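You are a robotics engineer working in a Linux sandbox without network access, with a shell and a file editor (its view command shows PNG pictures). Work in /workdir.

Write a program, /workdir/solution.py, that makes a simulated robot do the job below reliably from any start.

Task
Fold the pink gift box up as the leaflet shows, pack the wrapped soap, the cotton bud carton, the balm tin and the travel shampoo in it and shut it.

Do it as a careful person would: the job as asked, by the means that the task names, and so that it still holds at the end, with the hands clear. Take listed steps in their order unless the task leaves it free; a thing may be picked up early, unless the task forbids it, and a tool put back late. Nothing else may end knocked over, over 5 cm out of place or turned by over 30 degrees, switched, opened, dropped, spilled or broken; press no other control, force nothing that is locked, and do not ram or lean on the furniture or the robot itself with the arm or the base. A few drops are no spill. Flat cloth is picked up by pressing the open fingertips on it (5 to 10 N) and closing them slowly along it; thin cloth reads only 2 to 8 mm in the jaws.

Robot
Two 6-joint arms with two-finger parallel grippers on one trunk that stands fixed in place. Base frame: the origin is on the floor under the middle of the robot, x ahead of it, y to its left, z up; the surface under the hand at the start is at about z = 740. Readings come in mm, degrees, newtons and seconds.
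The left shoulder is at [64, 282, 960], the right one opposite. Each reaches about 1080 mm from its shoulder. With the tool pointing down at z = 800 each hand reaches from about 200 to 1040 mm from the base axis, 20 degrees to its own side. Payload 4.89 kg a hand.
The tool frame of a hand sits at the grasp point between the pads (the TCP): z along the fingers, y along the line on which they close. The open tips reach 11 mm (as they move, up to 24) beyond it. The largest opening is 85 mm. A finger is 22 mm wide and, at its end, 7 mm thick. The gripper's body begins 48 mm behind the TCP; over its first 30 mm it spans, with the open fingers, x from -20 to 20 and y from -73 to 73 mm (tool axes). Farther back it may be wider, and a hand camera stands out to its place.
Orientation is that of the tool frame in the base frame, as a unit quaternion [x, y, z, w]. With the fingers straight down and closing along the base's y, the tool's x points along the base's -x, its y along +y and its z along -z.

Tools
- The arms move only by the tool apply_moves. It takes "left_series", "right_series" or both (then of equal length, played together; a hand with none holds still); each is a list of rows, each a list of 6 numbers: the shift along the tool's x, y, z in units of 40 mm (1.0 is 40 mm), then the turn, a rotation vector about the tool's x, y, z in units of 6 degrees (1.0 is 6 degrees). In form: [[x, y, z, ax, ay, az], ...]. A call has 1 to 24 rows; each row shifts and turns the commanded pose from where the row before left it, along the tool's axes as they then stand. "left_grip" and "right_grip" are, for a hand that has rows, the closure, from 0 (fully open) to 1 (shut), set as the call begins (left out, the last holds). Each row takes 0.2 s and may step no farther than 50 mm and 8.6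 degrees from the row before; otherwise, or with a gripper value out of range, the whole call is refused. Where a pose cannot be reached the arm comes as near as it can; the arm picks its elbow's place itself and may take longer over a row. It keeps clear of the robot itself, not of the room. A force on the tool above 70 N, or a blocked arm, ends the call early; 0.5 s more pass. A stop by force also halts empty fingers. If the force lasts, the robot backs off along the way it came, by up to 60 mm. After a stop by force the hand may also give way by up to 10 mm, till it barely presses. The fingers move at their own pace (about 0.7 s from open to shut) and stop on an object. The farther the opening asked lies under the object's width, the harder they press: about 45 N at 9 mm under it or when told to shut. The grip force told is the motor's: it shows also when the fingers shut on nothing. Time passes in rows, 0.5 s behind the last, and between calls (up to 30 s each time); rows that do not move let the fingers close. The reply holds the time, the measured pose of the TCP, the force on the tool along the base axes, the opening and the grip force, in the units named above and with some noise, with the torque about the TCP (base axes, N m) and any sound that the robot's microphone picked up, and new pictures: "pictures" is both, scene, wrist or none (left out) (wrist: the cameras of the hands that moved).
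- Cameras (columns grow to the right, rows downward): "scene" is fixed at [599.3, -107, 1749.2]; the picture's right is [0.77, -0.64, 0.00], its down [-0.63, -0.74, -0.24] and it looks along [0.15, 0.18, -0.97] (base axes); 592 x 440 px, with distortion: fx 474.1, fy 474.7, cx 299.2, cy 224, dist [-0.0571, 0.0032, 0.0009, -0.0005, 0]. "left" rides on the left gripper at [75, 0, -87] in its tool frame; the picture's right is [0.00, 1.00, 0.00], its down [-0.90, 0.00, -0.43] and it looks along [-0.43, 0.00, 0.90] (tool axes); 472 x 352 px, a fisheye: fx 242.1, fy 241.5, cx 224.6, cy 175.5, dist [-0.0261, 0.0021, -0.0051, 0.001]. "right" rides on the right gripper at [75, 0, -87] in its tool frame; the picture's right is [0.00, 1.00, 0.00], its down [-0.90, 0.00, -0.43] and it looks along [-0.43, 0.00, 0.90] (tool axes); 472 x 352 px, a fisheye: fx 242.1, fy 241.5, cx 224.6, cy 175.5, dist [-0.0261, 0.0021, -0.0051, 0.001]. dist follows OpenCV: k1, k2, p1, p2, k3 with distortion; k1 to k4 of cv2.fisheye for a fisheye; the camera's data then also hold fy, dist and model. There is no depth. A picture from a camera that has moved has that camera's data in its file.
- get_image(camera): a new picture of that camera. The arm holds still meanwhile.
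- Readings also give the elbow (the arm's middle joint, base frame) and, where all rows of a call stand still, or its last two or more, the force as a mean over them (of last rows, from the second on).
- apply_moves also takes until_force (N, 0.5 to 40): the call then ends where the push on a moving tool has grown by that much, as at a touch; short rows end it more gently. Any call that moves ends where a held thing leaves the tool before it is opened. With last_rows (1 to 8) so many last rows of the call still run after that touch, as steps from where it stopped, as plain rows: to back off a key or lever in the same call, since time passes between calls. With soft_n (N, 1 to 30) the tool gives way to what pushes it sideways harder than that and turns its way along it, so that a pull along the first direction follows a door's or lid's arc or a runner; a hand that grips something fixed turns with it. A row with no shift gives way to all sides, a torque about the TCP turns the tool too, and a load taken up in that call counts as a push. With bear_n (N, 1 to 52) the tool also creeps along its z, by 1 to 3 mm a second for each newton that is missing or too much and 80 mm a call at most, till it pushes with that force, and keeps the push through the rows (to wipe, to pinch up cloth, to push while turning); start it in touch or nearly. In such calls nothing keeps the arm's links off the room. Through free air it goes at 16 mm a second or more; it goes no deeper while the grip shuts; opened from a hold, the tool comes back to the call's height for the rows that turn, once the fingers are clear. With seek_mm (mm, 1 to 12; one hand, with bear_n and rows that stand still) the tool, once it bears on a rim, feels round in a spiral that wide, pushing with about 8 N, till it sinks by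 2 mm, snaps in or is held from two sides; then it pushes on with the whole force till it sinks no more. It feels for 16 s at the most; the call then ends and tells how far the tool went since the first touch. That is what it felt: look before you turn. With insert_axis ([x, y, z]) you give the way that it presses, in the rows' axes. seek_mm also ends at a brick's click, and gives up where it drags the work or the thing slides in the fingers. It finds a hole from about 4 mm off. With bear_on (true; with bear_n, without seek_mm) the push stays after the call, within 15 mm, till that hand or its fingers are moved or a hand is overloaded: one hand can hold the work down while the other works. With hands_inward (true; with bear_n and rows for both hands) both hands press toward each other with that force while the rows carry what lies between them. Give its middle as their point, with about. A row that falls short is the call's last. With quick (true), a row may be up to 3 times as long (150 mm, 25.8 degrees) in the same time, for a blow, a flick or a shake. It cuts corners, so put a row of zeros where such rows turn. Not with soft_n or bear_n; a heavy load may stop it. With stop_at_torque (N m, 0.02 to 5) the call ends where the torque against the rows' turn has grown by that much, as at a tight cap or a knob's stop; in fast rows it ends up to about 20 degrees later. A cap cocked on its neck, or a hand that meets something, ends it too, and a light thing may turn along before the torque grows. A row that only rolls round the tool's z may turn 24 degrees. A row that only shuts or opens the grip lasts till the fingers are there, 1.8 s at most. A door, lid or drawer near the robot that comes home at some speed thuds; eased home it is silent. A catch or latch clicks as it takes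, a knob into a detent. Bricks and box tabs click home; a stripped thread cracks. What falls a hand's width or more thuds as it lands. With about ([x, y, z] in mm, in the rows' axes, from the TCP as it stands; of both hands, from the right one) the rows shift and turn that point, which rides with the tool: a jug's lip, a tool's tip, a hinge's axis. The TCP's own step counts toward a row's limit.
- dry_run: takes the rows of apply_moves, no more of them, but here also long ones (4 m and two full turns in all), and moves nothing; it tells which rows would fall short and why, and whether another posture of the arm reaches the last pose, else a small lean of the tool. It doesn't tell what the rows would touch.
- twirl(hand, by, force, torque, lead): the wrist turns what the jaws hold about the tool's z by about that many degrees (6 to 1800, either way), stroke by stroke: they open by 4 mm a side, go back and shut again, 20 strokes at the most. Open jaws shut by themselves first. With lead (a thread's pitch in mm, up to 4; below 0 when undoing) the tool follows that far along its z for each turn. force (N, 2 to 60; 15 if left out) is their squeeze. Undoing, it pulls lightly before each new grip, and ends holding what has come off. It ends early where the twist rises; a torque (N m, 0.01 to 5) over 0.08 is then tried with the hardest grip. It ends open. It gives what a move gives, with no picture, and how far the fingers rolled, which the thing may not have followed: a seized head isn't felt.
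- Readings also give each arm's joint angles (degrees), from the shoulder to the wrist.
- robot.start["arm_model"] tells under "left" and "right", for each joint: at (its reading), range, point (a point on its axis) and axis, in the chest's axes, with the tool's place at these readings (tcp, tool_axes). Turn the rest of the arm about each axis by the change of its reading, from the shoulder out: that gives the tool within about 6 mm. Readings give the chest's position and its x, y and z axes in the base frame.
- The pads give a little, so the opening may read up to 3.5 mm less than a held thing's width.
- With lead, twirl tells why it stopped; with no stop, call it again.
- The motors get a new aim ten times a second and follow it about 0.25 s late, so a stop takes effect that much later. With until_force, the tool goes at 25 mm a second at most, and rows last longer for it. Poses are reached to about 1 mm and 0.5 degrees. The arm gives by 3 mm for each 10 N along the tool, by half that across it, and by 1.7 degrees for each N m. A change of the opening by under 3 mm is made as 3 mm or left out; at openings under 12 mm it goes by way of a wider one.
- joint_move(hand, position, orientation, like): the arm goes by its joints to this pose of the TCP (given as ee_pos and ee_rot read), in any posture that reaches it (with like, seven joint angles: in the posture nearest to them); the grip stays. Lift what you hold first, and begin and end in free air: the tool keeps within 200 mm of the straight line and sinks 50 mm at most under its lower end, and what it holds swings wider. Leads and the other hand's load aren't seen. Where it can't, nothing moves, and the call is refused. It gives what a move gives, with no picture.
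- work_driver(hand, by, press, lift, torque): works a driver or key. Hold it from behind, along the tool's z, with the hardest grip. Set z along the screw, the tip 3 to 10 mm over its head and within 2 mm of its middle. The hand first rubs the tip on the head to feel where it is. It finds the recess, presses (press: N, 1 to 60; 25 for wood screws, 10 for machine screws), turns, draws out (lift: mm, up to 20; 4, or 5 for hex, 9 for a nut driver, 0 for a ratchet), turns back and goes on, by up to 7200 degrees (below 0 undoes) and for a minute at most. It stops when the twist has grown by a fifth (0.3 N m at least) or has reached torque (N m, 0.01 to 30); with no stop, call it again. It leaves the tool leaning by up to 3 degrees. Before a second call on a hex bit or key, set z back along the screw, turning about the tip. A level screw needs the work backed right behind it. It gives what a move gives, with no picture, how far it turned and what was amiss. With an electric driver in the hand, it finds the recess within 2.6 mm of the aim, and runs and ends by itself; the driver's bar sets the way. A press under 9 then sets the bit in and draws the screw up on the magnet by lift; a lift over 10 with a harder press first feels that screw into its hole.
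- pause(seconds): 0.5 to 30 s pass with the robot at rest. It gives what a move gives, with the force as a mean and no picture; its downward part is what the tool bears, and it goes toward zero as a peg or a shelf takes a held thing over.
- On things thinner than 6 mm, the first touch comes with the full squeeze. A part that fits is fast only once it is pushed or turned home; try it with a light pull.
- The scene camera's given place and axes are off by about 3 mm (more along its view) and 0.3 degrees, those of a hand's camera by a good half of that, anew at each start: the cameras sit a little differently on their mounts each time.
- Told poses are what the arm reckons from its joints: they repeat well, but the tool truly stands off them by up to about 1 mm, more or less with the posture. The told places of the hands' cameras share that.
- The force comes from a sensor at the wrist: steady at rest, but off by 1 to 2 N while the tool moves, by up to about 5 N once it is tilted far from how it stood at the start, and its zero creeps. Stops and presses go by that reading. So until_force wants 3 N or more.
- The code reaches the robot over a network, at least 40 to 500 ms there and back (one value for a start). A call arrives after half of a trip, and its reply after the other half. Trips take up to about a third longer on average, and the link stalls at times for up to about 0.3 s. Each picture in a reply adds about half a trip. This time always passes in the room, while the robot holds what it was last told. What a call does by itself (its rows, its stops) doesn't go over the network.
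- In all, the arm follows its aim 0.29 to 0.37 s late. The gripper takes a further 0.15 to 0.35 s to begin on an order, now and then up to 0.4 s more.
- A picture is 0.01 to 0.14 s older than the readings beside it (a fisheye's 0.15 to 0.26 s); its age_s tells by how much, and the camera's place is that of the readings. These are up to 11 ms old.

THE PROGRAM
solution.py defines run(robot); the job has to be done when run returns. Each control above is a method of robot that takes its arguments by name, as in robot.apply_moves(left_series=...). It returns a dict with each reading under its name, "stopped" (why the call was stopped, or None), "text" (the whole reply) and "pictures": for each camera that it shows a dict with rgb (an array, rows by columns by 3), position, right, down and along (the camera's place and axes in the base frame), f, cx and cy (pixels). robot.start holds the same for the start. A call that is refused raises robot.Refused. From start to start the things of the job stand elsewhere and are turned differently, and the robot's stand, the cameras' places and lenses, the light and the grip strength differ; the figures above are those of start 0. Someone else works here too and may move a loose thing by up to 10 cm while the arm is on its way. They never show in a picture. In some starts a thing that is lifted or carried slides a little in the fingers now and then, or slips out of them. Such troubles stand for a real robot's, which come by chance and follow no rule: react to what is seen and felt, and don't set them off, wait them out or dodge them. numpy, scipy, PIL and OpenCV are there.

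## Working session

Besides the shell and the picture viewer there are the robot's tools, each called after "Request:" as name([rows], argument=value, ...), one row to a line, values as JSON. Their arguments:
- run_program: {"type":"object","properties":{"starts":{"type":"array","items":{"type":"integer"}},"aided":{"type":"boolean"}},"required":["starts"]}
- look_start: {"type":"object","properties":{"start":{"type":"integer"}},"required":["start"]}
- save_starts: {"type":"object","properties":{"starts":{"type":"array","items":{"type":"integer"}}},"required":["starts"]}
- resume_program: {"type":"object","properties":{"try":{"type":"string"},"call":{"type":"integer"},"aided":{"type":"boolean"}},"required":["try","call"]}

Start 0 reads:
time_s: 0.0
left_ee_pos: [709.0, 305.4, 1026.7]
left_ee_rot: [0.001, 1.0, 0.0, 0.0]
left_contact_force: [0.0, 0.0, 0.0]
left_torque: [0.0, 0.0, 0.0]
left_gripper_width: 85.3
left_grasp_force: 0.1
left_joint angles: [-1.7, 22.5, 0.0, 79.9, 102.4, 90.0, -1.8]
left_elbow: [223.0, 418.0, 1353.1]
right_ee_pos: [661.9, -264.5, 984.4]
right_ee_rot: [0.0, 1.0, 0.0, 0.0]
right_contact_force: [0.0, 0.0, 0.0]
right_torque: [0.0, 0.0, 0.0]
right_gripper_width: 85.3
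right_grasp_force: 0.0
right_joint angles: [2.1, 19.1, 0.0, 91.0, 110.1, 90.0, 2.1]
right_elbow: [199.1, -407.8, 1362.0]
chest position: [0.0, 0.0, 960.1]
chest axes: [[1.0, -0.0002, 0.0], [0.0002, 1.0, 0.0], [0.0, 0.0, 1.0]]
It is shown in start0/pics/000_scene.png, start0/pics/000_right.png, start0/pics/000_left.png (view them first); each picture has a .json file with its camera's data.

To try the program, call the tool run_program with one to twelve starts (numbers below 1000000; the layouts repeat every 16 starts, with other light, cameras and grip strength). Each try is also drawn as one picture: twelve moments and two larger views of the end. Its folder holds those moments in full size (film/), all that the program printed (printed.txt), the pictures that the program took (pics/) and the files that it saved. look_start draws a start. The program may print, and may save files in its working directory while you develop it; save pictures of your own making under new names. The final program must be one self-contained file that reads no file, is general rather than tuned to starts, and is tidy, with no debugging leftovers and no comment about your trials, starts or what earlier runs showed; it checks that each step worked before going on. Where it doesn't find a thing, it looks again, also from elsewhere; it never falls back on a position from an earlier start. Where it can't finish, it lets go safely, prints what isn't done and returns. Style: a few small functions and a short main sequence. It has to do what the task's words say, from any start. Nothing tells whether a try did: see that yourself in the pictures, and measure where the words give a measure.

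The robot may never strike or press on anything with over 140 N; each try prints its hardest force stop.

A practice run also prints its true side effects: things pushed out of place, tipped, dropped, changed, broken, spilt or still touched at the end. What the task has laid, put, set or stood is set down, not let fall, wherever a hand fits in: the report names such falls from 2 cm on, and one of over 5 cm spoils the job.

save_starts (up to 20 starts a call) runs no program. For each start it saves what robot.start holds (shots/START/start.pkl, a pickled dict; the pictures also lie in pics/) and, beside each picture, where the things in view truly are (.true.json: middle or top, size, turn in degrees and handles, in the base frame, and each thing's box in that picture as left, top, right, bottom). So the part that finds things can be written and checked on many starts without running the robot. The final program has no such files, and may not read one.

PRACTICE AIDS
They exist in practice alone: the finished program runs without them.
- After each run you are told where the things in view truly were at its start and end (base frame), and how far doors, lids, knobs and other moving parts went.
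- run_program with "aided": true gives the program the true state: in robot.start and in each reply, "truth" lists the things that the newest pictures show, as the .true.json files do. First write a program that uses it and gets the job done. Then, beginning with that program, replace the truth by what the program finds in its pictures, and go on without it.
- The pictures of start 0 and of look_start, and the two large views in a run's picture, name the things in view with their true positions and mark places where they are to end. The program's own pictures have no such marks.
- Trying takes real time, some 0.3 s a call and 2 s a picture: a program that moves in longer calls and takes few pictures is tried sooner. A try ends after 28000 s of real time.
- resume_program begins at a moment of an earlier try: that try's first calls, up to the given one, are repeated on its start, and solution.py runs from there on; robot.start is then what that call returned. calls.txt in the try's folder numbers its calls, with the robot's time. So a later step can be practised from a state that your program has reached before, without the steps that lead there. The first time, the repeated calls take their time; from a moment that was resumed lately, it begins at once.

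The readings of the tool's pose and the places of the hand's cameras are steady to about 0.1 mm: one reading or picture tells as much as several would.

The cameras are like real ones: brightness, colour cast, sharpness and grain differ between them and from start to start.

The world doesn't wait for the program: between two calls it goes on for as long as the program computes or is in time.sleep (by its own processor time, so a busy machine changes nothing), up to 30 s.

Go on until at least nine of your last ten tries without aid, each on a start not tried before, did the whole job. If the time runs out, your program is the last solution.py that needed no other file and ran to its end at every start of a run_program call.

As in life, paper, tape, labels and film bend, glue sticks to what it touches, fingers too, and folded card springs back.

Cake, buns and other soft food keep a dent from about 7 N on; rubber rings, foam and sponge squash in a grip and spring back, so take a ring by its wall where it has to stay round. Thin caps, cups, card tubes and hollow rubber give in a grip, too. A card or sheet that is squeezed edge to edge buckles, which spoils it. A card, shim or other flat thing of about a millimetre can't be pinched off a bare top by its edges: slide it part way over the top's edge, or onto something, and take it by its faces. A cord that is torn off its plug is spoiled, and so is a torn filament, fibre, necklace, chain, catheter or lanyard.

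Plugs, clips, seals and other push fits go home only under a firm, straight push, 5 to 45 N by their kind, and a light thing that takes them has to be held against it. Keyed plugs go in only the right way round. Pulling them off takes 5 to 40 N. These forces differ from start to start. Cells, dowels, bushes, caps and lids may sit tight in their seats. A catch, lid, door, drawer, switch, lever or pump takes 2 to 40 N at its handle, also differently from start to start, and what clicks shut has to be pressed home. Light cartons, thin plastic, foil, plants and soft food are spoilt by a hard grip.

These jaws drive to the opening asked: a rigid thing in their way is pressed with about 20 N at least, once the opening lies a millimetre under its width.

```bash
cd /workdir && ls -laR . | head -50 && cat start0/pics/*.json && nproc && free -g && python3 -V
```

```text
.:
total 16
drwxr-xr-x  4 agent agent 4096 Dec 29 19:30 .
drwxr-xr-x 22 root  root  4096 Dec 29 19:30 ..
drwxr-xr-x  2 agent agent 4096 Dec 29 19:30 pics
drwxr-xr-x  3 agent agent 4096 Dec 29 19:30 start0

./pics:
total 8
drwxr-xr-x 2 agent agent 4096 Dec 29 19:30 .
drwxr-xr-x 4 agent agent 4096 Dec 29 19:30 ..

./start0:
total 12
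drwxr-xr-x 3 agent agent 4096 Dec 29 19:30 .
drwxr-xr-x 4 agent agent 4096 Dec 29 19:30 ..
drwxr-xr-x 2 agent agent 4096 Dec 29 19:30 pics

./start0/pics:
total 892
drwxr-xr-x 2 agent agent   4096 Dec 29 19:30 .
drwxr-xr-x 3 agent agent   4096 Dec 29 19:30 ..
-rw-r--r-- 1 agent agent    271 Jan  1  1970 000_left.json
-rw-r--r-- 1 agent agent 248998 Jan  1  1970 000_left.png
-rw-r--r-- 1 agent agent    272 Jan  1  1970 000_right.json
-rw-r--r-- 1 agent agent 209583 Jan  1  1970 000_right.png
-rw-r--r-- 1 agent agent    276 Jan  1  1970 000_scene.json
-rw-r--r-- 1 agent agent 428220 Jan  1  1970 000_scene.png
{"position": [633.7, 304.6, 1114.4], "right": [0.0003, 1.0, -0.0003], "down": [0.9025, -0.0002, 0.4307], "along": [0.4307, -0.0004, -0.9025], "f": 242.1, "cx": 224.6, "cy": 175.5, "fy": 241.5, "dist": [-0.0261, 0.0021, -0.0051, 0.001], "model": "fisheye", "age_s": 0.202}{"position": [586.4, -264.8, 1072.8], "right": [-0.0006, 1.0, -0.0007], "down": [0.9029, 0.0008, 0.4299], "along": [0.4299, -0.0003, -0.9029], "f": 242.1, "cx": 224.6, "cy": 175.5, "fy": 241.5, "dist": [-0.0261, 0.0021, -0.0051, 0.001], "model": "fisheye", "age_s": 0.201}{"position": [599.3, -107.0, 1749.2], "right": [0.7652, -0.6438, 0.0], "down": [-0.6252, -0.7432, -0.2382], "along": [0.1533, 0.1823, -0.9712], "f": 474.1, "cx": 299.2, "cy": 224.0, "fy": 474.7, "dist": [-0.0571, 0.0032, 0.0009, -0.0005, 0], "model": "radial", "age_s": 0.114}2
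               total        used        free      shared  buff/cache   available
Mem:               3           0           3           0           0           3
Swap:              0           0           0
Python 3.13.15
```

View /workdir/start0/pics/000_scene.png

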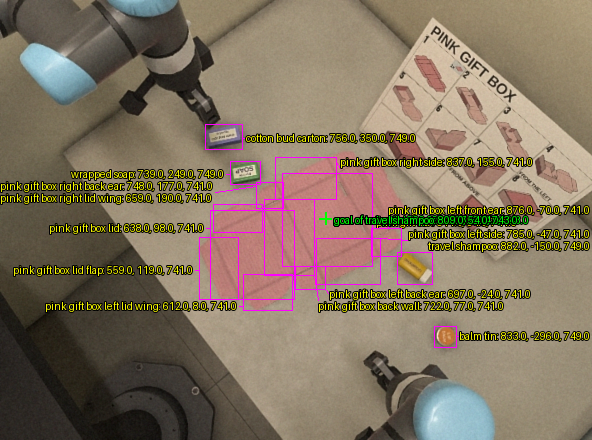

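View /workdir/start0/pics/000_right.png

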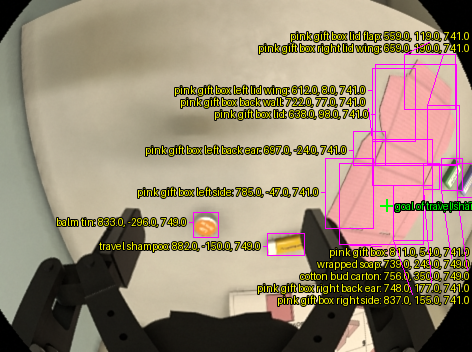

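View /workdir/start0/pics/000_left.png

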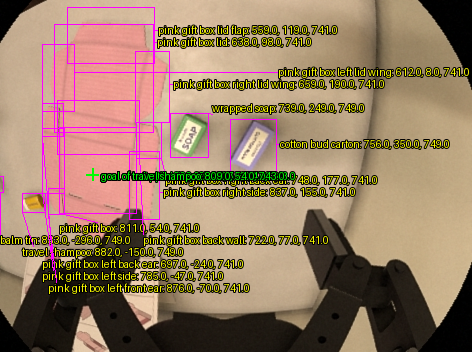

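Request:
save_starts(starts=[0,1,2,3,4,5,6,7,8,9,10,11,12,13,14,15])

```text
shots/0: start.pkl, pics/000_scene.true.json, pics/000_right.true.json, pics/000_left.true.json
shots/1: start.pkl, pics/000_scene.true.json, pics/000_right.true.json, pics/000_left.true.json
shots/2: start.pkl, pics/000_scene.true.json, pics/000_right.true.json, pics/000_left.true.json
shots/3: start.pkl, pics/000_scene.true.json, pics/000_right.true.json, pics/000_left.true.json
shots/4: start.pkl, pics/000_scene.true.json, pics/000_right.true.json, pics/000_left.true.json
shots/5: start.pkl, pics/000_scene.true.json, pics/000_right.true.json, pics/000_left.true.json
shots/6: start.pkl, pics/000_scene.true.json, pics/000_right.true.json, pics/000_left.true.json
shots/7: start.pkl, pics/000_scene.true.json, pics/000_right.true.json, pics/000_left.true.json
shots/8: start.pkl, pics/000_scene.true.json, pics/000_right.true.json, pics/000_left.true.json
shots/9: start.pkl, pics/000_scene.true.json, pics/000_right.true.json, pics/000_left.true.json
shots/10: start.pkl, pics/000_scene.true.json, pics/000_right.true.json, pics/000_left.true.json
shots/11: start.pkl, pics/000_scene.true.json, pics/000_right.true.json, pics/000_left.true.json
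shots/12: start.pkl, pics/000_scene.true.json, pics/000_right.true.json, pics/000_left.true.json
shots/13: start.pkl, pics/000_scene.true.json, pics/000_right.true.json, pics/000_left.true.json
shots/14: start.pkl, pics/000_scene.true.json, pics/000_right.true.json, pics/000_left.true.json
shots/15: start.pkl, pics/000_scene.true.json, pics/000_right.true.json, pics/000_left.true.json
```

```bash
cd /workdir && ls -R shots/0 && cat shots/0/pics/000_scene.true.json && python3 -c "
import pickle
s=pickle.load(open('shots/0/start.pkl','rb'))
for k,v in s.items():
    if k=='pictures':
        for c,p in v.items(): print(c,{a:(b if a!='rgb' else b.shape) for a,b in p.items()})
    else: print(k,':',v)
"; pip list 2>/dev/null
```

```text
shots/0:
pics
start.pkl

shots/0/pics:
000_left.json
000_left.png
000_left.true.json
000_right.json
000_right.png
000_right.true.json
000_scene.json
000_scene.png
000_scene.true.json
{"time_s": 0.0, "things": [{"name": "pink gift box", "centre": [811.0, 54.0, 741.0], "size": [163.0, 138.0, 3.0], "yaw": 76.0, "tilt": 0, "foot_top_z": [740.0, 743.0], "box": [282, 173, 372, 266]}, {"name": "wrapped soap", "centre": [739.0, 249.0, 749.0], "size": [62.0, 40.0, 19.0], "yaw": 151.0, "tilt": 0, "foot_top_z": [740.0, 759.0], "box": [230, 161, 260, 184]}, {"name": "pink gift box inside", "top": [809.0, 54.0, 743.0], "size": [136.0, 101.0], "yaw": 76.0}, {"name": "cotton bud carton", "centre": [756.0, 350.0, 749.0], "size": [76.0, 38.0, 18.0], "yaw": -28.0, "tilt": 0, "foot_top_z": [740.0, 758.0], "box": [205, 124, 242, 149]}, {"name": "balm tin", "centre": [833.0, -296.0, 749.0], "size": [41.0, 41.0, 18.0], "yaw": -129.0, "tilt": 0, "foot_top_z": [740.0, 758.0], "box": [434, 326, 456, 347]}, {"name": "travel shampoo", "centre": [882.0, -150.0, 749.0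], "size": [34.0, 70.0, 19.0], "yaw": -169.0, "tilt": 1, "foot_top_z": [739.0, 759.0], "box": [397, 252, 432, 284]}, {"name": "pink gift box right lid wing", "centre": [659.0, 190.0, 741.0], "handles": [[652.0, 204.0, 741.0]], "moves": "turns", "axis": [0.97, -0.25, 0.0], "pivot": [657.0, 173.0, 741.0], "now": 0.0, "shut_open": [90.0, 0.0], "box": [213, 204, 262, 232]}, {"name": "pink gift box right back ear", "centre": [748.0, 177.0, 741.0], "handles": [[729.0, 178.0, 741.0]], "moves": "turns", "axis": [0.25, 0.97, 0.0], "pivot": [773.0, 172.0, 741.0], "now": 0.0, "shut_open": [90.0, 0.0], "box": [256, 182, 283, 208]}, {"name": "pink gift box left back ear", "centre": [697.0, -24.0, 741.0], "handles": [[680.0, -10.0, 741.0]], "moves": "turns", "axis": [0.25, 0.97, 0.0], "pivot": [721.0, -31.0, 741.0], "now": 0.0, "shut_open": [90.0, 0.0], "box": [295, 266, 325, 289]}, {"name": "pink gift box right side", "centre": [837.0, 155.0, 741.0], "moves": "turns", "axis": [0.97, -0.25, 0.0], "pivot": [831.0, 133.0, 741.0], "now": 0.0, "shut_open": [90.0, 0.0], "box": [275, 157, 336, 199]}, {"name": "pink gift box left side", "centre": [785.0, -47.0, 741.0], "moves": "turns", "axis": [-0.97, 0.25, 0.0], "pivot": [790.0, -25.0, 741.0], "now": 0.0, "shut_open": [90.0, 0.0], "box": [316, 238, 380, 284]}, {"name": "pink gift box lid", "centre": [638.0, 98.0, 741.0], "moves": "turns", "axis": [0.25, 0.97, 0.0], "pivot": [700.0, 82.0, 741.0], "now": 0.0, "shut_open": [90.0, 0.0], "box": [210, 210, 294, 299]}, {"name": "pink gift box back wall", "centre": [722.0, 77.0, 741.0], "moves": "turns", "axis": [0.25, 0.97, 0.0], "pivot": [744.0, 71.0, 741.0], "now": -0.0, "shut_open": [90.0, 0.0], "box": [264, 199, 314, 275]}, {"name": "pink gift box left lid wing", "centre": [612.0, 8.0, 741.0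], "handles": [[599.0, -1.0, 741.0]], "moves": "turns", "axis": [-0.97, 0.25, 0.0], "pivot": [619.0, 24.0, 741.0], "now": 0.0, "shut_open": [90.0, 0.0], "box": [243, 274, 292, 310]}, {"name": "pink gift box lid flap", "centre": [559.0, 119.0, 741.0], "handles": [[548.0, 121.0, 741.0]], "moves": "turns", "axis": [0.25, 0.97, 0.0], "pivot": [576.0, 114.0, 741.0], "now": 0.0, "shut_open": [90.0, 0.0], "box": [199, 237, 238, 299]}, {"name": "pink gift box left front ear", "centre": [876.0, -70.0, 741.0], "handles": [[900.0, -67.0, 741.0]], "moves": "turns", "axis": [-0.25, -0.97, 0.0], "pivot": [848.0, -64.0, 741.0], "now": -0.0, "shut_open": [90.0, 0.0], "box": [371, 228, 401, 256]}]}stopped : None
text : time_s: 0.0
left_ee_pos: [709.0, 305.4, 1026.7]
left_ee_rot: [0.001, 1.0, 0.0, 0.0]
left_contact_force: [0.0, 0.0, 0.0]
left_torque: [0.0, 0.0, 0.0]
left_gripper_width: 85.3
left_grasp_force: 0.1
left_joint angles: [-1.7, 22.5, 0.0, 79.9, 102.4, 90.0, -1.8]
left_elbow: [223.0, 418.0, 1353.1]
right_ee_pos: [661.9, -264.5, 984.4]
right_ee_rot: [0.0, 1.0, 0.0, 0.0]
right_contact_force: [0.0, 0.0, 0.0]
right_torque: [0.0, 0.0, 0.0]
right_gripper_width: 85.3
right_grasp_force: 0.0
right_joint angles: [2.1, 19.1, 0.0, 91.0, 110.1, 90.0, 2.1]
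right_elbow: [199.1, -407.8, 1362.0]
chest position: [0.0, 0.0, 960.1]
chest axes: [[1.0, -0.0002, 0.0], [0.0002, 1.0, 0.0], [0.0, 0.0, 1.0]]
time_s : 0.0
left_ee_pos : [709.0, 305.4, 1026.7]
left_ee_rot : [0.001, 1.0, 0.0, 0.0]
left_contact_force : [0.0, 0.0, 0.0]
left_torque : [0.0, 0.0, 0.0]
left_gripper_width : 85.3
left_grasp_force : 0.1
left_joint angles : [-1.7, 22.5, 0.0, 79.9, 102.4, 90.0, -1.8]
left_elbow : [223.0, 418.0, 1353.1]
right_ee_pos : [661.9, -264.5, 984.4]
right_ee_rot : [0.0, 1.0, 0.0, 0.0]
right_contact_force : [0.0, 0.0, 0.0]
right_torque : [0.0, 0.0, 0.0]
right_gripper_width : 85.3
right_grasp_force : 0.0
right_joint angles : [2.1, 19.1, 0.0, 91.0, 110.1, 90.0, 2.1]
right_elbow : [199.1, -407.8, 1362.0]
chest position : [0.0, 0.0, 960.1]
chest axes : [[1.0, -0.0002, 0.0], [0.0002, 1.0, 0.0], [0.0, 0.0, 1.0]]
scene {'position': array([ 599.3, -107. , 1749.2]), 'right': array([ 0.7652, -0.6438,  0.    ]), 'down': array([-0.6252, -0.7432, -0.2382]), 'along': array([ 0.1533,  0.1823, -0.9712]), 'f': 474.1, 'cx': 299.2, 'cy': 224.0, 'fy': 474.7, 'dist': array([-0.0571,  0.0032,  0.0009, -0.0005,  0.    ]), 'model': 'radial', 'age_s': 0.114, 'rgb': (440, 592, 3)}
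right {'position': array([ 586.4, -264.8, 1072.8]), 'right': array([-6.e-04,  1.e+00, -7.e-04]), 'down': array([9.029e-01, 8.000e-04, 4.299e-01]), 'along': array([ 4.299e-01, -3.000e-04, -9.029e-01]), 'f': 242.1, 'cx': 224.6, 'cy': 175.5, 'fy': 241.5, 'dist': array([-0.0261,  0.0021, -0.0051,  0.001 ]), 'model': 'fisheye', 'age_s': 0.201, 'rgb': (352, 472, 3)}
left {'position': array([ 633.7,  304.6, 1114.4]), 'right': array([ 3.e-04,  1.e+00, -3.e-04]), 'down': array([ 9.025e-01, -2.000e-04,  4.307e-01]), 'along': array([ 4.307e-01, -4.000e-04, -9.025e-01]), 'f': 242.1, 'cx': 224.6, 'cy': 175.5, 'fy': 241.5, 'dist': array([-0.0261,  0.0021, -0.0051,  0.001 ]), 'model': 'fisheye', 'age_s': 0.202, 'rgb': (352, 472, 3)}
arm_model : {'left': {'at': [-1.71, 22.47, 0.0, 79.88, 102.37, 90.0, -1.76], 'range': [[-170.0, 170.0], [-95.0, 112.0], [0.0, 0.0], [2.0, 164.0], [-66.0, 273.0], [-170.0, 170.0], [-175.0, 175.0]], 'point': [[60.0, 420.0, 0.0], [64.1, 282.1, 0.0], [64.1, 282.1, 0.0], [222.6, 417.8, 392.7], [605.3, 429.3, 308.9], [609.1, 302.3, 308.9], [709.1, 305.3, 208.9]], 'axis': [[0.0, 0.0, -1.0], [-0.0298, 0.9996, 0.0], [0.0, 0.0, 0.0], [-0.0298, 0.9996, 0.0], [0.0298, -0.9996, 0.0], [0.9996, 0.0298, 0.0003], [-0.0003, 0.0, 1.0]], 'slides': [False, False, False, False, False, False, False], 'tcp': [709.1, 305.3, 66.9], 'tool_axes': [[-1.0, 0.0009, -0.0003], [0.0009, 1.0, 0.0], [0.0003, 0.0, -1.0]]}, 'right': {'at': [2.05, 19.11, 0.0, 91.01, 110.1, 90.0, 2.06], 'range': [[-170.0, 170.0], [-95.0, 112.0], [0.0, 0.0], [2.0, 164.0], [-66.0, 273.0], [-170.0, 170.0], [-175.0, 175.0]], 'point': [[60.0, -420.0, 0.0], [55.1, -282.1, 0.0], [55.1, -282.1, 0.0], [198.8, -408.0, 401.6], [566.7, -394.8, 266.7], [562.1, -267.9, 266.7], [662.0, -264.3, 166.7]], 'axis': [[0.0, 0.0, 1.0],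 [-0.0358, 0.9994, 0.0], [0.0, 0.0, 0.0], [-0.0358, 0.9994, 0.0], [0.0358, -0.9994, 0.0], [-0.9994, -0.0358, 0.0003], [-0.0003, 0.0, -1.0]], 'slides': [False, False, False, False, False, False, False], 'tcp': [662.0, -264.3, 24.7], 'tool_axes': [[-1.0, 0.0002, 0.0003], [0.0002, 1.0, 0.0], [-0.0003, 0.0, -1.0]]}}
```

```bash
cd /workdir && mkdir -p v && python3 -c "
import pickle, cv2, numpy as np
ims=[]
for i in range(16):
    s=pickle.load(open(f'shots/{i}/start.pkl','rb'))
    im=s['pictures']['scene']['rgb'][:,:,::-1].copy()
    cv2.putText(im,str(i),(10,30),0,1,(0,255,0),2)
    ims.append(im)
    if i==0: cv2.imwrite('v/s0.png',cv2.resize(im,None,fx=3,fy=3,interpolation=cv2.INTER_CUBIC))
for k in range(2):
    cv2.imwrite(f'v/all{k}.png',np.vstack([np.hstack(ims[k*8+j*3:min(k*8+j*3+3,k*8+8)]+([ims[0]*0] if j==2 else [])) for j in range(3)]))
"
```

```text
(no output)
```

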